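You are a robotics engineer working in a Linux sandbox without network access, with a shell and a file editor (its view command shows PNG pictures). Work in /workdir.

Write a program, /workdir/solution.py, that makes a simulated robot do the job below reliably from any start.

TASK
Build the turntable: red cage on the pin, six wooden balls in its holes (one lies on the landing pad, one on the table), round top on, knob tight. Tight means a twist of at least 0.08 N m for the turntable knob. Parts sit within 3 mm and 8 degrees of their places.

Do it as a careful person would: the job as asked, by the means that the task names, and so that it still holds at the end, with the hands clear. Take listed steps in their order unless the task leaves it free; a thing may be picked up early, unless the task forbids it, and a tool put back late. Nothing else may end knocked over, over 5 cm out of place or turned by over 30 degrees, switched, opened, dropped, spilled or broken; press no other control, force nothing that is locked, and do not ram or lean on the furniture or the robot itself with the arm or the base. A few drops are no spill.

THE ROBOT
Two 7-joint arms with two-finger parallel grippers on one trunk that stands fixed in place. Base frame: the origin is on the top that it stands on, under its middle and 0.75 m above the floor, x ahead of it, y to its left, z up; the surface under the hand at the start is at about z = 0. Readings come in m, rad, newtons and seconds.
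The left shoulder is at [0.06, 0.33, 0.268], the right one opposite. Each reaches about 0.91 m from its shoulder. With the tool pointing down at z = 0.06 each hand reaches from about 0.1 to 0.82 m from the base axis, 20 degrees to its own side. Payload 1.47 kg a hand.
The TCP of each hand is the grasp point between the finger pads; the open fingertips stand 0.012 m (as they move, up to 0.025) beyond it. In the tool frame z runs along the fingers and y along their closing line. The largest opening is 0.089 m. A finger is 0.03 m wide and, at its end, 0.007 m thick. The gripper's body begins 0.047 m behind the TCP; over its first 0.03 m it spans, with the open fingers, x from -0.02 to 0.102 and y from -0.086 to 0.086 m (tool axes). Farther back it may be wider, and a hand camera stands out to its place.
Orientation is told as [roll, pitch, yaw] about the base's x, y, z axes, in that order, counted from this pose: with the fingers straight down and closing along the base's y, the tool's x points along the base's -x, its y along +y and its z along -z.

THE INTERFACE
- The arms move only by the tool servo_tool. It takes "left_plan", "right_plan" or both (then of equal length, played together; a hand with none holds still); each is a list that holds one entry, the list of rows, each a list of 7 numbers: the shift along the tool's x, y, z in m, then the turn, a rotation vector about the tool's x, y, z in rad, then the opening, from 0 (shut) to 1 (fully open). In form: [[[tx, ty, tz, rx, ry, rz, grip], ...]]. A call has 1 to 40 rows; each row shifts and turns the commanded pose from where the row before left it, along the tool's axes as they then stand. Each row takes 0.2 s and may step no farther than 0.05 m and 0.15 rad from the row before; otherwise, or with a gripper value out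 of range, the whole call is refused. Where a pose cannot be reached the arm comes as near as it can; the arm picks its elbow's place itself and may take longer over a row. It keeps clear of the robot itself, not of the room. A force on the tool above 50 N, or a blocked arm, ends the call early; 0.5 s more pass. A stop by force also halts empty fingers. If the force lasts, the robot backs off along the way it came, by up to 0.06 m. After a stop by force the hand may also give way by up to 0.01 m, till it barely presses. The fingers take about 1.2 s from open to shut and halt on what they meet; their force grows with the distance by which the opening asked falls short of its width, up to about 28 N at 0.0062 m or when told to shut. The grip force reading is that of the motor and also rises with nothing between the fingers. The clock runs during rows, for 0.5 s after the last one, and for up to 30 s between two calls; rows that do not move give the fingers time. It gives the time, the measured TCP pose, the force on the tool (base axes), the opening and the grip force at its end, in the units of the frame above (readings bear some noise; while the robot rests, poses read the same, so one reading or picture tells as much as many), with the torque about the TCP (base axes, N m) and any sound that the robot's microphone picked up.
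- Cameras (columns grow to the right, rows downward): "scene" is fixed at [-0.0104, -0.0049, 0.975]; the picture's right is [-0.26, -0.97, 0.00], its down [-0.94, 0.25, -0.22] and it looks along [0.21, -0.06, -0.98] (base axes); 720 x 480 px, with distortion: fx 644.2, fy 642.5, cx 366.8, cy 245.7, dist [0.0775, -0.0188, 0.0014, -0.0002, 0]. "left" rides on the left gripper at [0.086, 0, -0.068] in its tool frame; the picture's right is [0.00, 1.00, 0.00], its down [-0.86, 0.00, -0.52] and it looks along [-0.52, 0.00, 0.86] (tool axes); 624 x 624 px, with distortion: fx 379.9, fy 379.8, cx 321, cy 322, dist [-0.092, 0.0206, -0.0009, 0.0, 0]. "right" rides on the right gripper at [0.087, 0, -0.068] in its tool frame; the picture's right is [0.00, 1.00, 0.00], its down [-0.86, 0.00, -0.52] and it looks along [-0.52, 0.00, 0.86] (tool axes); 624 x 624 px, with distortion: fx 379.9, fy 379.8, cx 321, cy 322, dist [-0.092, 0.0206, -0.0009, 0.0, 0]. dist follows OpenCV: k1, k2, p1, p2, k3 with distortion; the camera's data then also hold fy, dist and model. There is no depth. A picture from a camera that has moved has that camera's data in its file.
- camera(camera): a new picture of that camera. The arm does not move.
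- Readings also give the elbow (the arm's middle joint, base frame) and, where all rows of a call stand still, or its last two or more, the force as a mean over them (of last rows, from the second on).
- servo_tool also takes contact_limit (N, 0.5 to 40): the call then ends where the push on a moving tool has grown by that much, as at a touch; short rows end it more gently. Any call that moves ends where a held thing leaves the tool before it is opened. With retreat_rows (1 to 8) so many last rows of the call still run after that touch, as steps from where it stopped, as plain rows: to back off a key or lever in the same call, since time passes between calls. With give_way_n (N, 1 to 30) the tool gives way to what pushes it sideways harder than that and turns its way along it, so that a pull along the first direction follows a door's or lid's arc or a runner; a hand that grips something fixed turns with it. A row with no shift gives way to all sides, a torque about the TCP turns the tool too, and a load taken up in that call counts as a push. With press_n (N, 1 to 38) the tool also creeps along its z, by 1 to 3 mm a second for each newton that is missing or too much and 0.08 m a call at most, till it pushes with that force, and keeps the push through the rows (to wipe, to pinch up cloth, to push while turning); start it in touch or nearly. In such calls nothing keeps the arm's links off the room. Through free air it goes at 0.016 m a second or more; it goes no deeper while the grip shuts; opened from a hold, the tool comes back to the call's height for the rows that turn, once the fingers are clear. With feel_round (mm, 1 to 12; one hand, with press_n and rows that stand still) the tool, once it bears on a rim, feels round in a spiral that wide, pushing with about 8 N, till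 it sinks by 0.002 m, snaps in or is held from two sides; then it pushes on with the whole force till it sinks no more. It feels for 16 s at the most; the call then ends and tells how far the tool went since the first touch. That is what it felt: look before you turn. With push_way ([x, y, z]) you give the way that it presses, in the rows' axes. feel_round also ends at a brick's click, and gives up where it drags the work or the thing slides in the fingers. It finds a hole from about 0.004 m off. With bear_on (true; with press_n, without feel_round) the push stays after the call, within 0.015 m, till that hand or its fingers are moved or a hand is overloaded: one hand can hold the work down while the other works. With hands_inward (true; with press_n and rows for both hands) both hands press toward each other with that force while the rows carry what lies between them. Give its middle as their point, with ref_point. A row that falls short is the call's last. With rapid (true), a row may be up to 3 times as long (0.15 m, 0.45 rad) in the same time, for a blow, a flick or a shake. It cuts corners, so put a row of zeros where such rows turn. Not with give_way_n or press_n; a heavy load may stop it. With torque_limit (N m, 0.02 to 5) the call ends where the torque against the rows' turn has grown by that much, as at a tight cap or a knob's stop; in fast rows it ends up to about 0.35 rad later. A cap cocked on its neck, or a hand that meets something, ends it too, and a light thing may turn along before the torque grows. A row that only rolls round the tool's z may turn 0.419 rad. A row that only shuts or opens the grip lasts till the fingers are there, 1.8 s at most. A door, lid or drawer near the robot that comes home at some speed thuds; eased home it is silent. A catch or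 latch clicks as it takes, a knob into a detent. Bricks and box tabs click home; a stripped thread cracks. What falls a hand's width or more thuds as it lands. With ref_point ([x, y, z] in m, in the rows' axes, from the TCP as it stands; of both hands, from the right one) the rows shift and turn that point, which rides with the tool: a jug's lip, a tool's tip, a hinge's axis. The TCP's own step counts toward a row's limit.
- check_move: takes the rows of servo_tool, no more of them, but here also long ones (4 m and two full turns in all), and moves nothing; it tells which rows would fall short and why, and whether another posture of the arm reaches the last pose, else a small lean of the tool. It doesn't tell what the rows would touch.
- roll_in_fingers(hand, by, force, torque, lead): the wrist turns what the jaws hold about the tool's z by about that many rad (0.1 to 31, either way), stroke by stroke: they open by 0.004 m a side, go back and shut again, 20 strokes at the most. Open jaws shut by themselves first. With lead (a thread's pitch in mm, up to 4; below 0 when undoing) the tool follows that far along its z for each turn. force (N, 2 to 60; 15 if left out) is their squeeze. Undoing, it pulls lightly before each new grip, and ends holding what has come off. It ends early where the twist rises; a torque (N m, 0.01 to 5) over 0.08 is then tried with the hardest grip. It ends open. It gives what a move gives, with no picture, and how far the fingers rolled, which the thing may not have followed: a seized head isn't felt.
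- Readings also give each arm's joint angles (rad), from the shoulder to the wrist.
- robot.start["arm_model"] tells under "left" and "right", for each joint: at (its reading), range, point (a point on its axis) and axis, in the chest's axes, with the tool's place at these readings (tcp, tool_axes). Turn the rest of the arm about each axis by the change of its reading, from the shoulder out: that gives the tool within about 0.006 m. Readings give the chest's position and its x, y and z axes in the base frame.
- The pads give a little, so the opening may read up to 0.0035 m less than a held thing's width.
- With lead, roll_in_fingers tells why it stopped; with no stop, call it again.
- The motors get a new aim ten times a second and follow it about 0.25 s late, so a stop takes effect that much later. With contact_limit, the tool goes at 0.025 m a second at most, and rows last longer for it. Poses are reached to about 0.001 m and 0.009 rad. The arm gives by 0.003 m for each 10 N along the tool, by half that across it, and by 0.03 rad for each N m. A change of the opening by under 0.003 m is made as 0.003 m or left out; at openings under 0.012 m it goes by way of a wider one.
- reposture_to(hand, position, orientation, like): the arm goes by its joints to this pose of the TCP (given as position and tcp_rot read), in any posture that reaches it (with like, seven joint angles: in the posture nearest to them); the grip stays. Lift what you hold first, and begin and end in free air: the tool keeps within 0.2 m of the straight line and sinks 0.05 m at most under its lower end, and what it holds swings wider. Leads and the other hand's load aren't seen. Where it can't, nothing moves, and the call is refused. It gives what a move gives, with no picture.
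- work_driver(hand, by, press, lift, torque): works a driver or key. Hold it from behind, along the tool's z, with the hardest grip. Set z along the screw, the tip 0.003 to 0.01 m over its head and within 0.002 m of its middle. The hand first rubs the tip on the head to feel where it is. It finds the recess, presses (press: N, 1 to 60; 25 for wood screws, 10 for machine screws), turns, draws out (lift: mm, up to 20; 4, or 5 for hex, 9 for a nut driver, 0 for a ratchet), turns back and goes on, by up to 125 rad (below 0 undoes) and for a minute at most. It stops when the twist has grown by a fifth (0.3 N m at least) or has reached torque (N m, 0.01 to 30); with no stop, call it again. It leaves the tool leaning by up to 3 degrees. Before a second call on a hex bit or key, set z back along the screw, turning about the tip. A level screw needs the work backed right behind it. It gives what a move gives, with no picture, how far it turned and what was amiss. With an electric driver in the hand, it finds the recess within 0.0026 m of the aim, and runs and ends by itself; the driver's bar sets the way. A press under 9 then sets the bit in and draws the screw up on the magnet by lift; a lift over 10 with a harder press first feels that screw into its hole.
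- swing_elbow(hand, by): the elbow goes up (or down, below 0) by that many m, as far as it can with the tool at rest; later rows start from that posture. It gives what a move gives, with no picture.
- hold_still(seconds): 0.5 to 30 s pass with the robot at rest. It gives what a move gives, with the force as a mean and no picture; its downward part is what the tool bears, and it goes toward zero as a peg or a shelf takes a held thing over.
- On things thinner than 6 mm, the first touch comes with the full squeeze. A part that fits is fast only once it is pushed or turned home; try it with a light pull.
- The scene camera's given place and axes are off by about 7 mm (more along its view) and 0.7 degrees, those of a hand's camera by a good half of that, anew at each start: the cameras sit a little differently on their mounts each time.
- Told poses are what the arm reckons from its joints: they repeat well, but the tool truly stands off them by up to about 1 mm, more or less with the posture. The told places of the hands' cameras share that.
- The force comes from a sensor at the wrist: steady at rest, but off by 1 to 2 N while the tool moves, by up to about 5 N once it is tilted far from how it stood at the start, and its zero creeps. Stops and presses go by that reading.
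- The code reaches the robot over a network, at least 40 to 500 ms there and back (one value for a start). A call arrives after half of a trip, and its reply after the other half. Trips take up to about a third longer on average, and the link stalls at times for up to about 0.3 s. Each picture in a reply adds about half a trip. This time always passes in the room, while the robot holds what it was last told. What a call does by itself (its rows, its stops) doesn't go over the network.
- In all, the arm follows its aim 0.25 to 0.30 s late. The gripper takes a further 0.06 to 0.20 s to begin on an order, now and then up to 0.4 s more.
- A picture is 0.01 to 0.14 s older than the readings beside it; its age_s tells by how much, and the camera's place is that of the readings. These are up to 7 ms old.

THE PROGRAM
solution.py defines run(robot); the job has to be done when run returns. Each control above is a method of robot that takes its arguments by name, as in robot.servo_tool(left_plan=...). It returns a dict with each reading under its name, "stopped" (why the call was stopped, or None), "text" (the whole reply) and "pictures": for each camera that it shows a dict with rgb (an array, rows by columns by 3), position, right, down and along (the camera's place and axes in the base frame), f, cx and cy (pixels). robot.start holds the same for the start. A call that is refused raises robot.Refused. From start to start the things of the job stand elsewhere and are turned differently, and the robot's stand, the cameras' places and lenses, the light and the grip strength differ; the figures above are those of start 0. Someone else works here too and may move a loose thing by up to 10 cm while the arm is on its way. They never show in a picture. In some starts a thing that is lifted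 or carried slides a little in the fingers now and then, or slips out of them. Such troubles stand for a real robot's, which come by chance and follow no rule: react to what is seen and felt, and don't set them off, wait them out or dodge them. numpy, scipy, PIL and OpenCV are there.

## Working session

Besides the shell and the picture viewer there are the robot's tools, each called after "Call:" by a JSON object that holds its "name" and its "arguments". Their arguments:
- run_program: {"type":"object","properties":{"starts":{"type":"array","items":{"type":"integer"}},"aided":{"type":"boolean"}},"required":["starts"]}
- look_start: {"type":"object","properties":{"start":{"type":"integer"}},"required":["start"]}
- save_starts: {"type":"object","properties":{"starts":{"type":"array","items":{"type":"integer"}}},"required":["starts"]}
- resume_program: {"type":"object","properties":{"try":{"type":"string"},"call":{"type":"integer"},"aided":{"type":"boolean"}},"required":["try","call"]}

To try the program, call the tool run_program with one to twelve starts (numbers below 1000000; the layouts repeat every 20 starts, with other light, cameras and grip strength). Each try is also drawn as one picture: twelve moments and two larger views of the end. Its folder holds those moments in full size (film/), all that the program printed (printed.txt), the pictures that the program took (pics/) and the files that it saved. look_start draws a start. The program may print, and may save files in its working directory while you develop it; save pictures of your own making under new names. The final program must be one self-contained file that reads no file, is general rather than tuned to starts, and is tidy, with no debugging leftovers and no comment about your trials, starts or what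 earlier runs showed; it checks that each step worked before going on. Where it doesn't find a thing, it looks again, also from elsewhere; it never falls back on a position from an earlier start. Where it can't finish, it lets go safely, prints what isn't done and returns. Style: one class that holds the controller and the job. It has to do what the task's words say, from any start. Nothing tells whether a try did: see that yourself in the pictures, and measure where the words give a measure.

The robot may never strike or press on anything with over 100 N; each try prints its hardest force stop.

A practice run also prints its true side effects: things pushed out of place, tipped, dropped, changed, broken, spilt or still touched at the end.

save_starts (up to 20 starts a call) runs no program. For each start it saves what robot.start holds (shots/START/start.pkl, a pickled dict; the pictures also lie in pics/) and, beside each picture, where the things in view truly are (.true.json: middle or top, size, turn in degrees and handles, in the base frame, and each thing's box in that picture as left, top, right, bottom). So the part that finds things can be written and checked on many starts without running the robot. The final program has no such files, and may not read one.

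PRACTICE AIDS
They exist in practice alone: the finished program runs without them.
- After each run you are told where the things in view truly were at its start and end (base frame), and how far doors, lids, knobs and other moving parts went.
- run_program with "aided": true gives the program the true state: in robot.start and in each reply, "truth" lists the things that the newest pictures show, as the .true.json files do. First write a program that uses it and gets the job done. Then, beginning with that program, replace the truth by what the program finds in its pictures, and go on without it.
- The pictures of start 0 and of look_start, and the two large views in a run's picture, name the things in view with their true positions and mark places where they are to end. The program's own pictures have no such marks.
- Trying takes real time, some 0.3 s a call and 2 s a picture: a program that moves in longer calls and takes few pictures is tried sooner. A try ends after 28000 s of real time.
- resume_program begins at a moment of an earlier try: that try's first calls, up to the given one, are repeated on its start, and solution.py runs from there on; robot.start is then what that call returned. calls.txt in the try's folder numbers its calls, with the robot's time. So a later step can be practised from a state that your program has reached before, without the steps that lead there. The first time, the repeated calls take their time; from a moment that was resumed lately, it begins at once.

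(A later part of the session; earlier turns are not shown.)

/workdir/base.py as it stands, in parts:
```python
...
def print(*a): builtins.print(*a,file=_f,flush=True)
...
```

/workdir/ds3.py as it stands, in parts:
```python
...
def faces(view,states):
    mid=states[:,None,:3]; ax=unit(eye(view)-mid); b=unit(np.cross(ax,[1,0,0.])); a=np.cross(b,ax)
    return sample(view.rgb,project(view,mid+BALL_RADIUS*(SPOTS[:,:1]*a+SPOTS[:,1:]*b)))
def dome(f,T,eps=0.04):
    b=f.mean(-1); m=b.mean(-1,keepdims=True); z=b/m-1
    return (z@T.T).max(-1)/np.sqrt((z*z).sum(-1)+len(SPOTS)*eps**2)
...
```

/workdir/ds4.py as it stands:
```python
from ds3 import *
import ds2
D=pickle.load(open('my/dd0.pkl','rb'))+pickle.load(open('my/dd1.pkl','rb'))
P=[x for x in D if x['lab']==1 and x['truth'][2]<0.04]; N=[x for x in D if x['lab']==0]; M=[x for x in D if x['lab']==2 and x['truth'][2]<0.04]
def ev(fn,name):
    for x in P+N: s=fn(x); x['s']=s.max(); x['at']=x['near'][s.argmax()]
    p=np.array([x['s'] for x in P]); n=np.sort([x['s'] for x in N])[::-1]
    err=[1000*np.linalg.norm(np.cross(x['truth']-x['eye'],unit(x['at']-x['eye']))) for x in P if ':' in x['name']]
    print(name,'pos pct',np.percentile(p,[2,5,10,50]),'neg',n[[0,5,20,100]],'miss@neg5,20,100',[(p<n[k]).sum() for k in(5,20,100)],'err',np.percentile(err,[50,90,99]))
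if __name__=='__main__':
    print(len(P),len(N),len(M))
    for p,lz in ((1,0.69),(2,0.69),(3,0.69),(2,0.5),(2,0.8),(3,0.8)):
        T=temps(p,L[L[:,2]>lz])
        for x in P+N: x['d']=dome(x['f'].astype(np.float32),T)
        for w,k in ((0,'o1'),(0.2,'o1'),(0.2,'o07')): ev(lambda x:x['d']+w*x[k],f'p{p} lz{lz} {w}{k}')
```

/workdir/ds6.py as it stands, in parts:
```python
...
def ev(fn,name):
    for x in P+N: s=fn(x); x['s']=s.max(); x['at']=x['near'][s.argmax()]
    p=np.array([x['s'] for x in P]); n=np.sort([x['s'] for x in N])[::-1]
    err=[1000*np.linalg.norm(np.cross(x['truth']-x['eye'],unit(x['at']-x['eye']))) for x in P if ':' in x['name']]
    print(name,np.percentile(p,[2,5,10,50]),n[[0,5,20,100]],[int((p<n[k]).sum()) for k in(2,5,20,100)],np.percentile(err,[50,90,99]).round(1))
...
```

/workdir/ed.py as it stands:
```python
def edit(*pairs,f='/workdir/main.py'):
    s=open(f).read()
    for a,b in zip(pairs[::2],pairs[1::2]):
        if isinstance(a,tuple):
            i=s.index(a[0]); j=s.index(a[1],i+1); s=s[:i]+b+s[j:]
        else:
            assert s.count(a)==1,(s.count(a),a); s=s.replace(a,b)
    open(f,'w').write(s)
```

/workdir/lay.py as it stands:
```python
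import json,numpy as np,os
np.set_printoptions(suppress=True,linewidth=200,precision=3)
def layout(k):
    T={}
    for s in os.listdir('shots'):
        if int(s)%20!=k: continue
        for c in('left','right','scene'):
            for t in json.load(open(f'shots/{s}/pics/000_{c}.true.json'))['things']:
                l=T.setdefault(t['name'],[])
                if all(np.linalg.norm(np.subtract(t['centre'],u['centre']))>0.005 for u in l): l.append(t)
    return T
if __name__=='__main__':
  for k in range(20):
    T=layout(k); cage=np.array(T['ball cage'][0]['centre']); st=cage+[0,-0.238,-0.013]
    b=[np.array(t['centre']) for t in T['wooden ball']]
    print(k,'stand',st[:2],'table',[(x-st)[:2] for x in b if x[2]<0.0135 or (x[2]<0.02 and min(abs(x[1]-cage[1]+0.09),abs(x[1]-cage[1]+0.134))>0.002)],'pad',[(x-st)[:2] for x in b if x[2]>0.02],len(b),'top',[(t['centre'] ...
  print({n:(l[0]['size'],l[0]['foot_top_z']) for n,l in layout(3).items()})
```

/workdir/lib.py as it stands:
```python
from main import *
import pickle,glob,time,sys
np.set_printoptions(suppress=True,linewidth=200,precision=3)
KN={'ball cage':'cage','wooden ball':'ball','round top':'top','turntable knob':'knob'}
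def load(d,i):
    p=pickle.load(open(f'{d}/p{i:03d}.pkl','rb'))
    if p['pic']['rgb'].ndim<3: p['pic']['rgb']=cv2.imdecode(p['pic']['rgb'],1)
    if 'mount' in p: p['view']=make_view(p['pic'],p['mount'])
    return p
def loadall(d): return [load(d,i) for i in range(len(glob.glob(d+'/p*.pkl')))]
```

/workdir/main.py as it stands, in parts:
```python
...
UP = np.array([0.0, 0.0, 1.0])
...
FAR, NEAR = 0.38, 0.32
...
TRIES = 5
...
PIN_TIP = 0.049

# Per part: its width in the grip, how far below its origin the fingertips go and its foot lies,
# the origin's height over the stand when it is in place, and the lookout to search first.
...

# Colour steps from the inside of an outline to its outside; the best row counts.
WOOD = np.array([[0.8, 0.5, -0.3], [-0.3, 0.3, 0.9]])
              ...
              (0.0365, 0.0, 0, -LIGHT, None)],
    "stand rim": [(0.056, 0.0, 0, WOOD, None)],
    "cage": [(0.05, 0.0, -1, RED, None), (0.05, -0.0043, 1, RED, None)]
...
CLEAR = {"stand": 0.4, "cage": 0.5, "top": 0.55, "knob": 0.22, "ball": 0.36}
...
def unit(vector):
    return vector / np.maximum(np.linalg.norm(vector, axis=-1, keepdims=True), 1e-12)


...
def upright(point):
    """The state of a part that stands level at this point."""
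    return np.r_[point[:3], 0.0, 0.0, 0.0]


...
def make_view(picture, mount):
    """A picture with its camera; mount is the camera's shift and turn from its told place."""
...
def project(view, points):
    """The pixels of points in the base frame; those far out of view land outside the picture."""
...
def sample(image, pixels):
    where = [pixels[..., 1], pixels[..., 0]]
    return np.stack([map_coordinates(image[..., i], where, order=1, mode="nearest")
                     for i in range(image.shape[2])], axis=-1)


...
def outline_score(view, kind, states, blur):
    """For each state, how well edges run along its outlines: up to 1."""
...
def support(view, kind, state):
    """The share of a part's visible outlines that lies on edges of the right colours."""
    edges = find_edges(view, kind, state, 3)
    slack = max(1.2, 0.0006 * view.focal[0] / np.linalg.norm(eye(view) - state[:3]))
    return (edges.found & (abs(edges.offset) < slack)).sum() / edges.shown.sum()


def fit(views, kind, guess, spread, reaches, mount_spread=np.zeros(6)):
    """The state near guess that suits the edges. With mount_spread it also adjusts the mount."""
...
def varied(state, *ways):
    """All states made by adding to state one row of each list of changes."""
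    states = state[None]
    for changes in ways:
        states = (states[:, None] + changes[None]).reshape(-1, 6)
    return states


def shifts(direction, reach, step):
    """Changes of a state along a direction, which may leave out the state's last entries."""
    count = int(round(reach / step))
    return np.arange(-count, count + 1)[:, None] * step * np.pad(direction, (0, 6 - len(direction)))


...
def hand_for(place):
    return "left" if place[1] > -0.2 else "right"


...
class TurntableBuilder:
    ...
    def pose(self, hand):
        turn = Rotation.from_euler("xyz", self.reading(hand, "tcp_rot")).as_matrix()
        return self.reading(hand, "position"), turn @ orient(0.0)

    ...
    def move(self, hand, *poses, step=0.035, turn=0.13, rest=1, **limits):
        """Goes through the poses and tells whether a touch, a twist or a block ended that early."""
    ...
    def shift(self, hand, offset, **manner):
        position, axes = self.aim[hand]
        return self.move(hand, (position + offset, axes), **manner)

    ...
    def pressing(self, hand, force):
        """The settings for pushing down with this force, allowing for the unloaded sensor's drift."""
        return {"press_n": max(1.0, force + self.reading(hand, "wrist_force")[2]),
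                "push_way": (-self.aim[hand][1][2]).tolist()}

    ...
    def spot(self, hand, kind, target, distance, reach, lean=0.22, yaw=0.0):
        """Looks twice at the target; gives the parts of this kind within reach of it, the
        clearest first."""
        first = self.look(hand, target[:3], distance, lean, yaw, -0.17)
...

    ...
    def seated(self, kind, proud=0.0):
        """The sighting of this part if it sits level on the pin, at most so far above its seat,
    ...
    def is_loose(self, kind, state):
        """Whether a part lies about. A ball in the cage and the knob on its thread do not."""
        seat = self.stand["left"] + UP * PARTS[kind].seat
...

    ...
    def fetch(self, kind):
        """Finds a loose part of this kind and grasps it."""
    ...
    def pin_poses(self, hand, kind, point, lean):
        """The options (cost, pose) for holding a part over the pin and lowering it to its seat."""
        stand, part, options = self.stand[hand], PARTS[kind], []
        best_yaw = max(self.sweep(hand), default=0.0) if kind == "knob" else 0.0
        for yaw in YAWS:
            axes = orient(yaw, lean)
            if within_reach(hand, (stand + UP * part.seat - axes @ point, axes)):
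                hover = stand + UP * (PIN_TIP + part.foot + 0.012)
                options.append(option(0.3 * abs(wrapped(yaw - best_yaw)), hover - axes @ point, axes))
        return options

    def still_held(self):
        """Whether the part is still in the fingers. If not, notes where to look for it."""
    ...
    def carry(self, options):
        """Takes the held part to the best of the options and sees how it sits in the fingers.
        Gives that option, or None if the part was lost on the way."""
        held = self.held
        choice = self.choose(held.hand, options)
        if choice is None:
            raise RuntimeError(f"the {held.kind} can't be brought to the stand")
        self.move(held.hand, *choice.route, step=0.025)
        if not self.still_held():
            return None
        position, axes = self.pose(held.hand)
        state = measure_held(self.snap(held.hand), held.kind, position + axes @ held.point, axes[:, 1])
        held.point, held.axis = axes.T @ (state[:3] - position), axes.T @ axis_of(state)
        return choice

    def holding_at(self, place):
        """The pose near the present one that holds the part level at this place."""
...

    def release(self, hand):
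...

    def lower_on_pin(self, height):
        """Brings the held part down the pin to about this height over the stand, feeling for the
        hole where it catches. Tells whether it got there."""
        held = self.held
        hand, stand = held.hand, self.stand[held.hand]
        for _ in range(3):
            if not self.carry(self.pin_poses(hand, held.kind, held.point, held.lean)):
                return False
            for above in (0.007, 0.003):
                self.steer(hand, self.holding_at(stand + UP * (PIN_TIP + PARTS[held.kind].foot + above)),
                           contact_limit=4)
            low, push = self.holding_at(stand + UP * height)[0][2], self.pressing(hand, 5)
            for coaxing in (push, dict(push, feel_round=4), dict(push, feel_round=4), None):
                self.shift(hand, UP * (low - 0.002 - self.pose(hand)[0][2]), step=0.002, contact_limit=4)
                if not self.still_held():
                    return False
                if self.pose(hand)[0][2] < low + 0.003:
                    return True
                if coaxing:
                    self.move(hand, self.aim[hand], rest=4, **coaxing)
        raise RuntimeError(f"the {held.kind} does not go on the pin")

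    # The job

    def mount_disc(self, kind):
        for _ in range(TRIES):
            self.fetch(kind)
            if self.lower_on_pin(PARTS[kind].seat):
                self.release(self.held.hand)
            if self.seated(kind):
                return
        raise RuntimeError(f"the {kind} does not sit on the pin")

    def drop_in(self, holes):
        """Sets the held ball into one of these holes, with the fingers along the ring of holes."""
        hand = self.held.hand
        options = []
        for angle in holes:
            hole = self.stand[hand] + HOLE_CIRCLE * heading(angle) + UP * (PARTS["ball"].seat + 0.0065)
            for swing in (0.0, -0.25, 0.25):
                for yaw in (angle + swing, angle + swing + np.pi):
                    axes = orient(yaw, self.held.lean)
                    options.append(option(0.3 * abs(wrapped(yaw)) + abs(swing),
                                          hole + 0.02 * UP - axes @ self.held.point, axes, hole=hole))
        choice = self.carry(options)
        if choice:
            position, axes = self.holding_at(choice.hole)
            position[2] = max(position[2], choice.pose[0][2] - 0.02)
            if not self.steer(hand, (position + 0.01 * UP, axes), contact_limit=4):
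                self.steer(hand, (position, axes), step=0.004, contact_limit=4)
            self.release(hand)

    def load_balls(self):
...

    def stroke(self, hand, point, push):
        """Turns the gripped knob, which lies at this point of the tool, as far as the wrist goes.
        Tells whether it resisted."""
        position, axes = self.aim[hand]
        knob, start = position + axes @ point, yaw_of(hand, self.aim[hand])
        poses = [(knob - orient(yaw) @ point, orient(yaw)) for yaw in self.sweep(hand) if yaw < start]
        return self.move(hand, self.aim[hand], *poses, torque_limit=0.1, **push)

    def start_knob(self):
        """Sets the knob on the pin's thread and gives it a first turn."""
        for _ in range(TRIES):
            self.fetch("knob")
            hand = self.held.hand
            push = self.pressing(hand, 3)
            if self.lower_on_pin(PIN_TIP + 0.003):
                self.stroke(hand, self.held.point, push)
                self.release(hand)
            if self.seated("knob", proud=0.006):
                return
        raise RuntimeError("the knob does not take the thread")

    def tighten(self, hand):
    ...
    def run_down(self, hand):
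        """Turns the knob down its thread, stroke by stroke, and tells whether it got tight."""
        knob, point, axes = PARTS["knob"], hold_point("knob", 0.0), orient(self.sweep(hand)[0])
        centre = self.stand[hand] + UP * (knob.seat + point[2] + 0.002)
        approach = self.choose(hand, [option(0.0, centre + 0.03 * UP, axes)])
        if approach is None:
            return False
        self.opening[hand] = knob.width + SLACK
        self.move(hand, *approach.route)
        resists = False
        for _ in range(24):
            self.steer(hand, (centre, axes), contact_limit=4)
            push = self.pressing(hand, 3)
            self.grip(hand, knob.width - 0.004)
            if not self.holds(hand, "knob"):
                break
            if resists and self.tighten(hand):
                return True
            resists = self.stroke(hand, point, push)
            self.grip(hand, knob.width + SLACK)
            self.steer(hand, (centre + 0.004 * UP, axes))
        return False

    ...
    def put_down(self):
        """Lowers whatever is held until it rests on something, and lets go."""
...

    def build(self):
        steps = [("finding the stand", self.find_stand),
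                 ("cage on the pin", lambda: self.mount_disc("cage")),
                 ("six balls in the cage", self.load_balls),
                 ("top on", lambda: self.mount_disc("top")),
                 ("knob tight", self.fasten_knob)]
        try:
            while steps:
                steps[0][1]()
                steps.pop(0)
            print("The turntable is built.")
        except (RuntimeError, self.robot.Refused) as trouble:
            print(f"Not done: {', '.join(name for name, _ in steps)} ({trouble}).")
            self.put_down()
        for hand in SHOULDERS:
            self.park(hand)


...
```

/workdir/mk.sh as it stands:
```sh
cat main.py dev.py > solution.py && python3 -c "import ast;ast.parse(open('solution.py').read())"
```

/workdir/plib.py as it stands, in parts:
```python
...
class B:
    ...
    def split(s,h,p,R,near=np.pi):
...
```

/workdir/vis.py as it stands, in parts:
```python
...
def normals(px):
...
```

View /workdir/my/m.png

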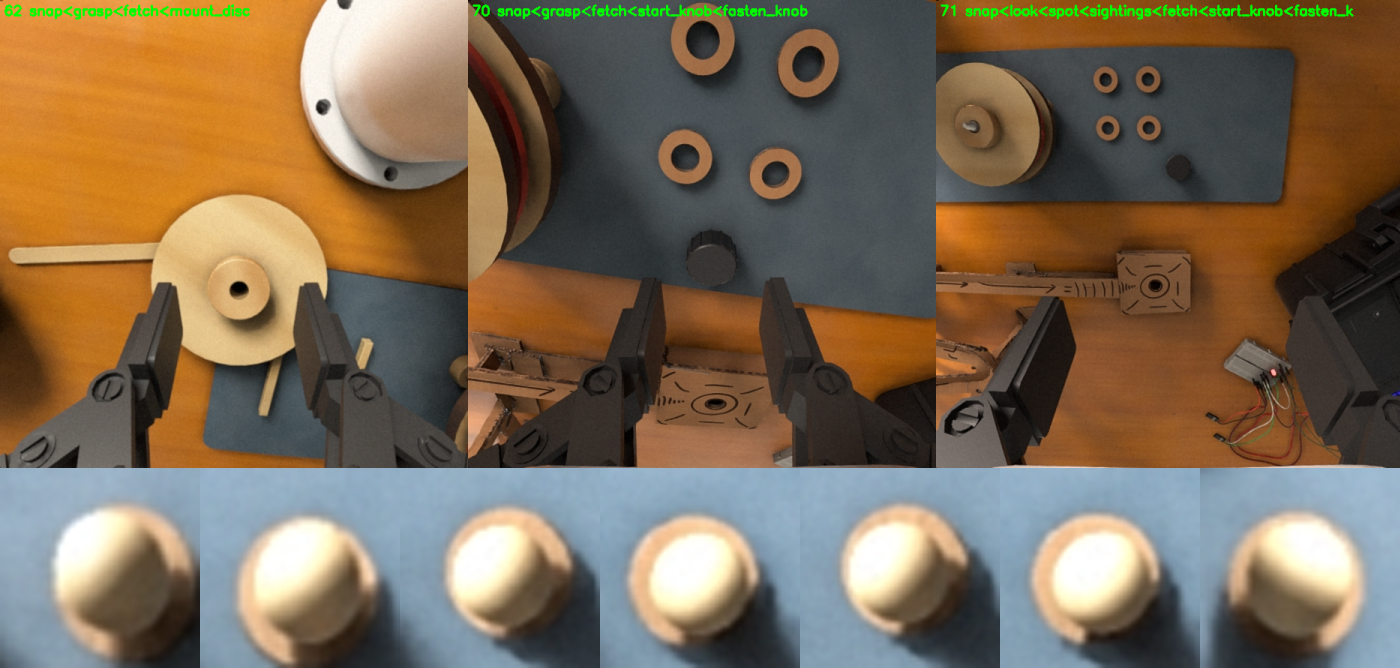

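```bash
cd /workdir && grep -h "CAL\|HELD top" runs/016*/log.txt runs/015*/log.txt | sed 's/  */ /g' | head -24; cat > ds7.py <<'EOF'
from ds6 import *
import main
extra=[]
for i in (21,46,47,60,61):
    v=load('runs/016_start120',i)['view']; near=varied(upright([0.212,-0.042,0.014]),shifts([1,0],0.002,0.0005),shifts([0,1],0.002,0.0005))
    extra.append(dict(f=faces(v,near),o1=outline_score(v,'ball',near,1.0),o07=outline_score(v,'ball',near,0.7)))
def mk(ps,clips=(9,)):
    T=np.vstack([np.minimum(np.maximum(NORM@NORM.T,0)**p,c) for p in ps for c in clips]); return unit(T-T.mean(1,keepdims=True))
for name,w,T in (('mean',[1,1,1],mk([1.5])),('blue',[0,0,3],mk([1.5])),('blue2',[0,0,3],mk([1,2])),('mean clip',[1,1,1],mk([1.5],(1,0.75))),('blue clip',[0,0,3],mk([1.5],(1,0.85))),('mean 3',[1,1,1],mk([0.5,1.5]))):
    fn=lambda x:0.2-np.sqrt(1-dome(x['f'].astype(np.float32)*w+1,T,0.02)**2)+(x['o1']+x['o07'])/2
    ev(fn,name); print('   ',np.array([fn(x).max() for x in extra]))
EOF
python3 ds7.py
```

```text
 CAL True right [-0.0003 0.0008 -0.0023 0.0036 0.0114 -0.0094] [ 0.2611 -0.1913 0.0416]
 CAL True left [ 0.0016 0.0022 0.0025 -0.0081 -0.0035 0.0015] [ 0.2594 -0.1904 0.039 ]
 HELD top slid [ 0.2 0.4 -0.1] [-0. -0.] err [0.6 1.8 1.6] tilt 0
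 CAL True right [ 0.0012 -0.0009 0.0031 -0.0003 -0.007 0.0088] [ 0.2596 -0.1906 0.0392]
 CAL True left [ 0.0011 -0.0022 0.0099 -0.0043 0.0003 -0.0011] [ 0.2602 -0.1896 0.0378]
 HELD top slid [-0.2 -0.7 0.3] [0. 0.] err [0.4 0.1 0.5] tilt 0
 CAL True right [-0.0011 -0.0024 -0.0028 0.0104 0.0053 -0.0068] [ 0.2592 -0.1904 0.04 ]
 CAL True left [-0.0015 0.0001 0.005 0.0006 -0.0001 0.0119] [ 0.2612 -0.1907 0.038 ]
 CAL True right [-0.0025 0.002 0.0022 -0.0038 0.0072 -0.0014] [ 0.2097 -0.1899 0.0392]
 CAL True left [-0.003 0.0004 0.0009 0.0041 0.0084 -0.0073] [ 0.2099 -0.191 0.0376]
 HELD top slid [-0.5 -0.3 -0.1] [0. 0.] err [1. 0.5 0.6] tilt 0
 CAL True right [-0.0019 -0.0031 0.002 -0.002 0.0038 0.0006] [ 0.2598 -0.1901 0.0384]
 CAL True left [ 0.0006 0.0004 -0.0018 -0.0007 0.0029 -0.0085] [ 0.2603 -0.1897 0.0377]
 HELD top slid [ 5.7 -0.3 5.8] [ -8.8 -18.3] err [-4.1 -6.5 -1.1] tilt 1
 HELD top slid [ 7.4 -0.5 5.6] [ -6.9 -18.5] err [-4.5 -7.4 -1.6] tilt 3
 HELD top slid [12.9 -0.4 9. ] [-11.8 -21.9] err [ -6.5 -11.5 -1.8] tilt 11
 CAL True right [-0.0006 -0.0032 0.0032 -0.0007 0.0079 0.0068] [ 0.3096 -0.1403 0.0389]
 CAL True left [ 0.0023 0.001 0.0023 -0.0006 0.0003 -0.0048] [ 0.3088 -0.14 0.0401]
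 HELD top slid [-0.5 0. 0.1] [ 0.1 -0.1] err [ 0. -0.6 0.7] tilt 0
 CAL True right [-0.0008 -0.0009 0.0021 -0.0035 -0.0024 0.004 ] [ 0.3105 -0.1403 0.038 ]
 CAL True left [ 0.0055 0.0028 0.0061 -0.0005 -0.0048 0.0003] [ 0.3097 -0.1393 0.0387]
 HELD top slid [0.3 0.2 0.3] [ 0.2 -0. ] err [-0.1 -0.2 -0.5] tilt 0
 CAL True right [ 0.0008 -0.0024 0.0044 -0.0024 0.0064 -0.0095] [ 0.2099 -0.1906 0.039 ]
 CAL True left [-0.001 0.0006 0.0057 0.0001 -0.0046 -0.004 ] [ 0.2109 -0.1903 0.0386]
6971
mean [0.272 0.37  0.425 0.54 ] [0.486 0.349 0.241 0.166] [35, 20, 8, 7] [1.2 2.2 3.4]
    [0.377 0.309 0.231 0.318 0.233]
blue [0.264 0.334 0.397 0.531] [0.442 0.305 0.23  0.147] [31, 16, 9, 6] [1.2 1.9 3.2]
    [0.474 0.437 0.368 0.441 0.362]
blue2 [0.281 0.375 0.433 0.548] [0.462 0.329 0.236 0.159] [28, 18, 8, 6] [1.2 2.2 3.5]
    [0.49  0.504 0.402 0.507 0.401]
mean clip [0.272 0.37  0.428 0.543] [0.486 0.349 0.262 0.183] [34, 20, 8, 7] [1.2 2.2 3.4]
    [0.455 0.398 0.305 0.41  0.308]
blue clip [0.264 0.334 0.397 0.532] [0.442 0.305 0.253 0.159] [30, 16, 9, 6] [1.2 1.9 3.2]
    [0.514 0.495 0.406 0.5   0.399]
mean 3 [0.274 0.375 0.426 0.545] [0.486 0.351 0.262 0.181] [35, 20, 8, 7] [1.2 2.2 3.4]
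    [0.387 0.402 0.425 0.42  0.444]
```

```bash
cd /workdir && python3 - <<'EOF'
from ed import edit
edit('''    shade = sample(view.rgb, project(view, points)).mean(-1) + 1
''','''    shade = sample(view.rgb[..., 2:], project(view, points))[..., 0] + 1
''',
'''    lit = np.maximum(normals @ normals.T, 0) ** 1.5
''','''    lit = np.vstack([np.maximum(normals @ normals.T, 0) ** power for power in (0.6, 1.2, 2)])
''',
'''shaded like a ball lit from some side: up to 1."""''','''shaded like a ball lit from some side: up to 1.
    It goes by blue, which is the last colour to be overexposed on wood."""''',
'''most_tilt=0.0)
''','''most_tilt=0.0)
            state = fit([view], kind, state, [0.001] * 3 + [0] * 3, (4, 2))
''',
('''        yaw = 0.0
        while leads or''','''            if found:
                seen = min'''),'''        yaw = 0.0
        while leads or lookouts:
            if not leads:
                target, yaw = lookouts.pop(0)
                found = self.spot(hand_for(target), kind, target, FAR, 0.3, yaw=yaw)
                leads += [seen.state for seen in found if self.is_loose(kind, seen.state)]
                continue
            target = leads.pop(0)
            least = CLEAR[kind] * (0.8 if yaw else 1.0)
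            found = [seen for seen in self.spot(hand_for(target), kind, target, NEAR, 0.12, yaw=yaw)
                     if seen.clarity > least and self.is_loose(kind, seen.state)]
''',
'''first where some were seen, then all round."""''','''first where some were seen, then all round,
        and then all round again from another side, where fainter ones count too."""''')
EOF
cat > t13.py <<'EOF'
from lib import *
import lay,main
np.set_printoptions(precision=1)
for d in sys.argv[1:]:
    true=np.array(lay.layout(int(d.split('start')[1])%20)['ball cage'][0]['centre'])+[0,-0.238,0.0255]
    for first in (2,6):
        P=[load(d,i) for i in range(first,first+4)]; out=[]
        for zs in (0.001,0):
            m=np.zeros(6); views=[make_view(p['pic'],m) for p in P]; spread=np.repeat([0.004,0.007],3)
            s=fit(views,"stand rim",upright(true+[0.002,0.002,0]),[0.01,0.01,0,0,0,0],(24,12,5),spread)
            s=fit(views,"stand",s,[0.01,0.01,zs,0,0,0],(3,2),spread)
            out+=[(s[:3]-true)*1e3,m*1e3,np.array([10*support(v,'stand',s) for v in views])]
        print(d[-3:],P[0]['cam'][0],*out)
EOF
python3 t13.py runs/016* runs/015_start102 | sed 's/  */ /g'
```

```text
107 r [ 1.1 -1.3 3.1] [-0.3 0.8 -2.3 3.6 11.4 -9.4] [10. 9.7 10. 10. ] [ 1.5 -1.2 0. ] [ -0.1 -2.5 0.1 -3.4 12. -11. ] [10. 9.7 4.2 10. ]
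107 l [-0.6 -0.4 0.5] [ 1.6 2.1 2.6 -8.1 -3.5 1.7] [10. 9.8 10. 10. ] [-0.6 -0.5 0. ] [ 1.7 1.7 2.9 -9.1 -3.6 1.3] [10. 9.8 10. 10. ]
118 r [-0.4 -0.6 0.7] [ 1.2 -0.9 3.1 -0.3 -7. 8.8] [10. 9.8 10. 10. ] [-0.4 -0.5 0. ] [ 1.2 -1.6 3.7 -1.7 -6.5 7.5] [10. 9.7 10. 10. ]
118 l [ 0.2 0.4 -0.7] [ 1.1 -2.2 9.9 -4.3 0.3 -1.1] [10. 9.9 10. 10. ] [0.1 0.5 0. ] [ 1.1 -1.4 9.4 -2.8 1.1 -3. ] [10. 9.9 10. 10. ]
120 r [-0.8 -0.4 1.5] [-1.1 -2.4 -2.8 10.4 5.3 -6.8] [10. 9.9 10. 10. ] [-0.6 -0.3 0. ] [ -1. -4. -1.7 7.1 6.3 -10.2] [10. 9.9 10. 10. ]
120 l [ 1.2 -0.7 -0.5] [-1.5 0.1 5. 0.6 -0.2 12.1] [10. 9.9 10. 10. ] [ 1.2 -0.6 0. ] [-1.5 0.6 4.6 1.6 -0.1 13. ] [10. 9.9 10. 10. ]
137 r [-0.3 0.1 0.7] [-2.5 2. 2.2 -3.8 7.2 -1.4] [10. 9.9 10. 10. ] [-0.3 0.2 0. ] [-2.4 1.3 2.7 -5.2 7.7 -3.4] [10. 9.9 10. 10. ]
137 l [-0.1 -1. -0.9] [-3. 0.4 0.9 4.1 8.4 -7.2] [10. 9.9 10. 10. ] [-0.1 -0.8 0. ] [ -3. 1.3 0.3 5.9 9.5 -10.2] [10. 9.9 10. 10. ]
102 r [-0.4 -0.3 0.4] [-0.6 -3.2 3.2 -0.7 7.9 6.8] [10. 9.8 10. 10. ] [-0.4 -0.2 0. ] [-0.6 -3.6 3.6 -1.5 8.4 5.3] [10. 9.8 10. 10. ]
102 l [-1.2 -0. 1.6] [ 2.3 1. 2.3 -0.6 0.3 -4.7] [10. 9.9 10. 10. ] [-1.2 -0.2 0. ] [ 2.3 -0.7 3.5 -4.2 0. -5.3] [10. 9.9 9.7 10. ]
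```

```bash
cd /workdir && python3 - <<'EOF'
from ed import edit
edit(('''            low, push = self.holding_at''','''        raise RuntimeError(f"the {held.kind} does not go'''),
'''            low, push = self.holding_at(stand + UP * height)[0][2], self.pressing(hand, 5)
            for coaxing in (push, dict(push, feel_round=4), dict(push, feel_round=4), None):
                touched = self.shift(hand, UP * (low - 0.009 - self.pose(hand)[0][2]), step=0.0015,
                                     contact_limit=3)
                if not touched and self.pose(hand)[0][2] < low - 0.007:
                    self.put_down()
                    return False
                if not self.still_held():
                    return False
                if self.pose(hand)[0][2] < low + slack:
                    return True
                if coaxing:
                    self.move(hand, self.aim[hand], rest=4, **coaxing)
''',
('    def lower_on_pin(self, height):','        held = self.held\n        hand, stand'),'''    def lower_on_pin(self, height, slack):
        """Brings the held part down the pin to within slack of this height over the stand, feeling
        for the hole where it catches. Tells whether it got there; with no stand under it, it is
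        put down."""
''',
'self.lower_on_pin(PIN_TIP + 0.003)','self.lower_on_pin(PIN_TIP + 0.003, 0.003)',
('    def mount_disc(self, kind):','    def drop_in('),'''    def mount_disc(self, kind):
        """Puts the cage or the top on the pin, and tells whether it then sits there."""
        self.fetch(kind)
        if self.lower_on_pin(SEATS[kind], 0.006):
            self.release(self.held.hand)
        return self.seated(kind)

    def mount_cage(self):
        for _ in range(TRIES):
            if self.mount_disc("cage"):
                return
            self.seated("stand")
        raise RuntimeError("the cage does not sit on the pin")

''',
'''    def stroke(self,''','''    def mount_top(self):
        for _ in range(TRIES):
            if self.mount_disc("top"):
                return
            if self.seated("cage"):
                self.load_balls()
        raise RuntimeError("the top does not sit on the balls")

    def stroke(self,''',
'''proud=0.006):
                return
''','''proud=0.006):
                return
            self.seated("top")
''',
'lambda: self.mount_disc("cage")','self.mount_cage','lambda: self.mount_disc("top")','self.mount_top',
('# Per part: its width','# Colour steps'),'''# The height of each origin over the stand's board when the turntable is built.
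SEATS = {"stand": 0.0, "cage": 0.009, "ball": 0.0095, "top": 0.025, "knob": 0.0455}

# Per part: its width in the grip, how far below its origin the fingertips go and its foot lies,
# and the lookout to search first.
PARTS = {
    "cage": SimpleNamespace(width=0.028, depth=-0.002, foot=0.009, lookout=0),
    "ball": SimpleNamespace(width=0.019, depth=0.005, foot=0.0095, lookout=0),
    "top": SimpleNamespace(width=0.036, depth=-0.002, foot=0.006, lookout=1),
    "knob": SimpleNamespace(width=0.028, depth=0.004, foot=0.008, lookout=0),
}

''')
import re
s=open('main.py').read()
s=re.sub(r'PARTS\[(kind|"\w+")\]\.seat',r'SEATS[\1]',s).replace('part.seat','SEATS[kind]').replace('knob.seat','SEATS["knob"]')
open('main.py','w').write(s)
EOF
grep -n "\.seat\b" main.py; sh mk.sh; python3 -m pyflakes main.py 2>&1 | head
```

```text
python3.13: No module named pyflakes
```

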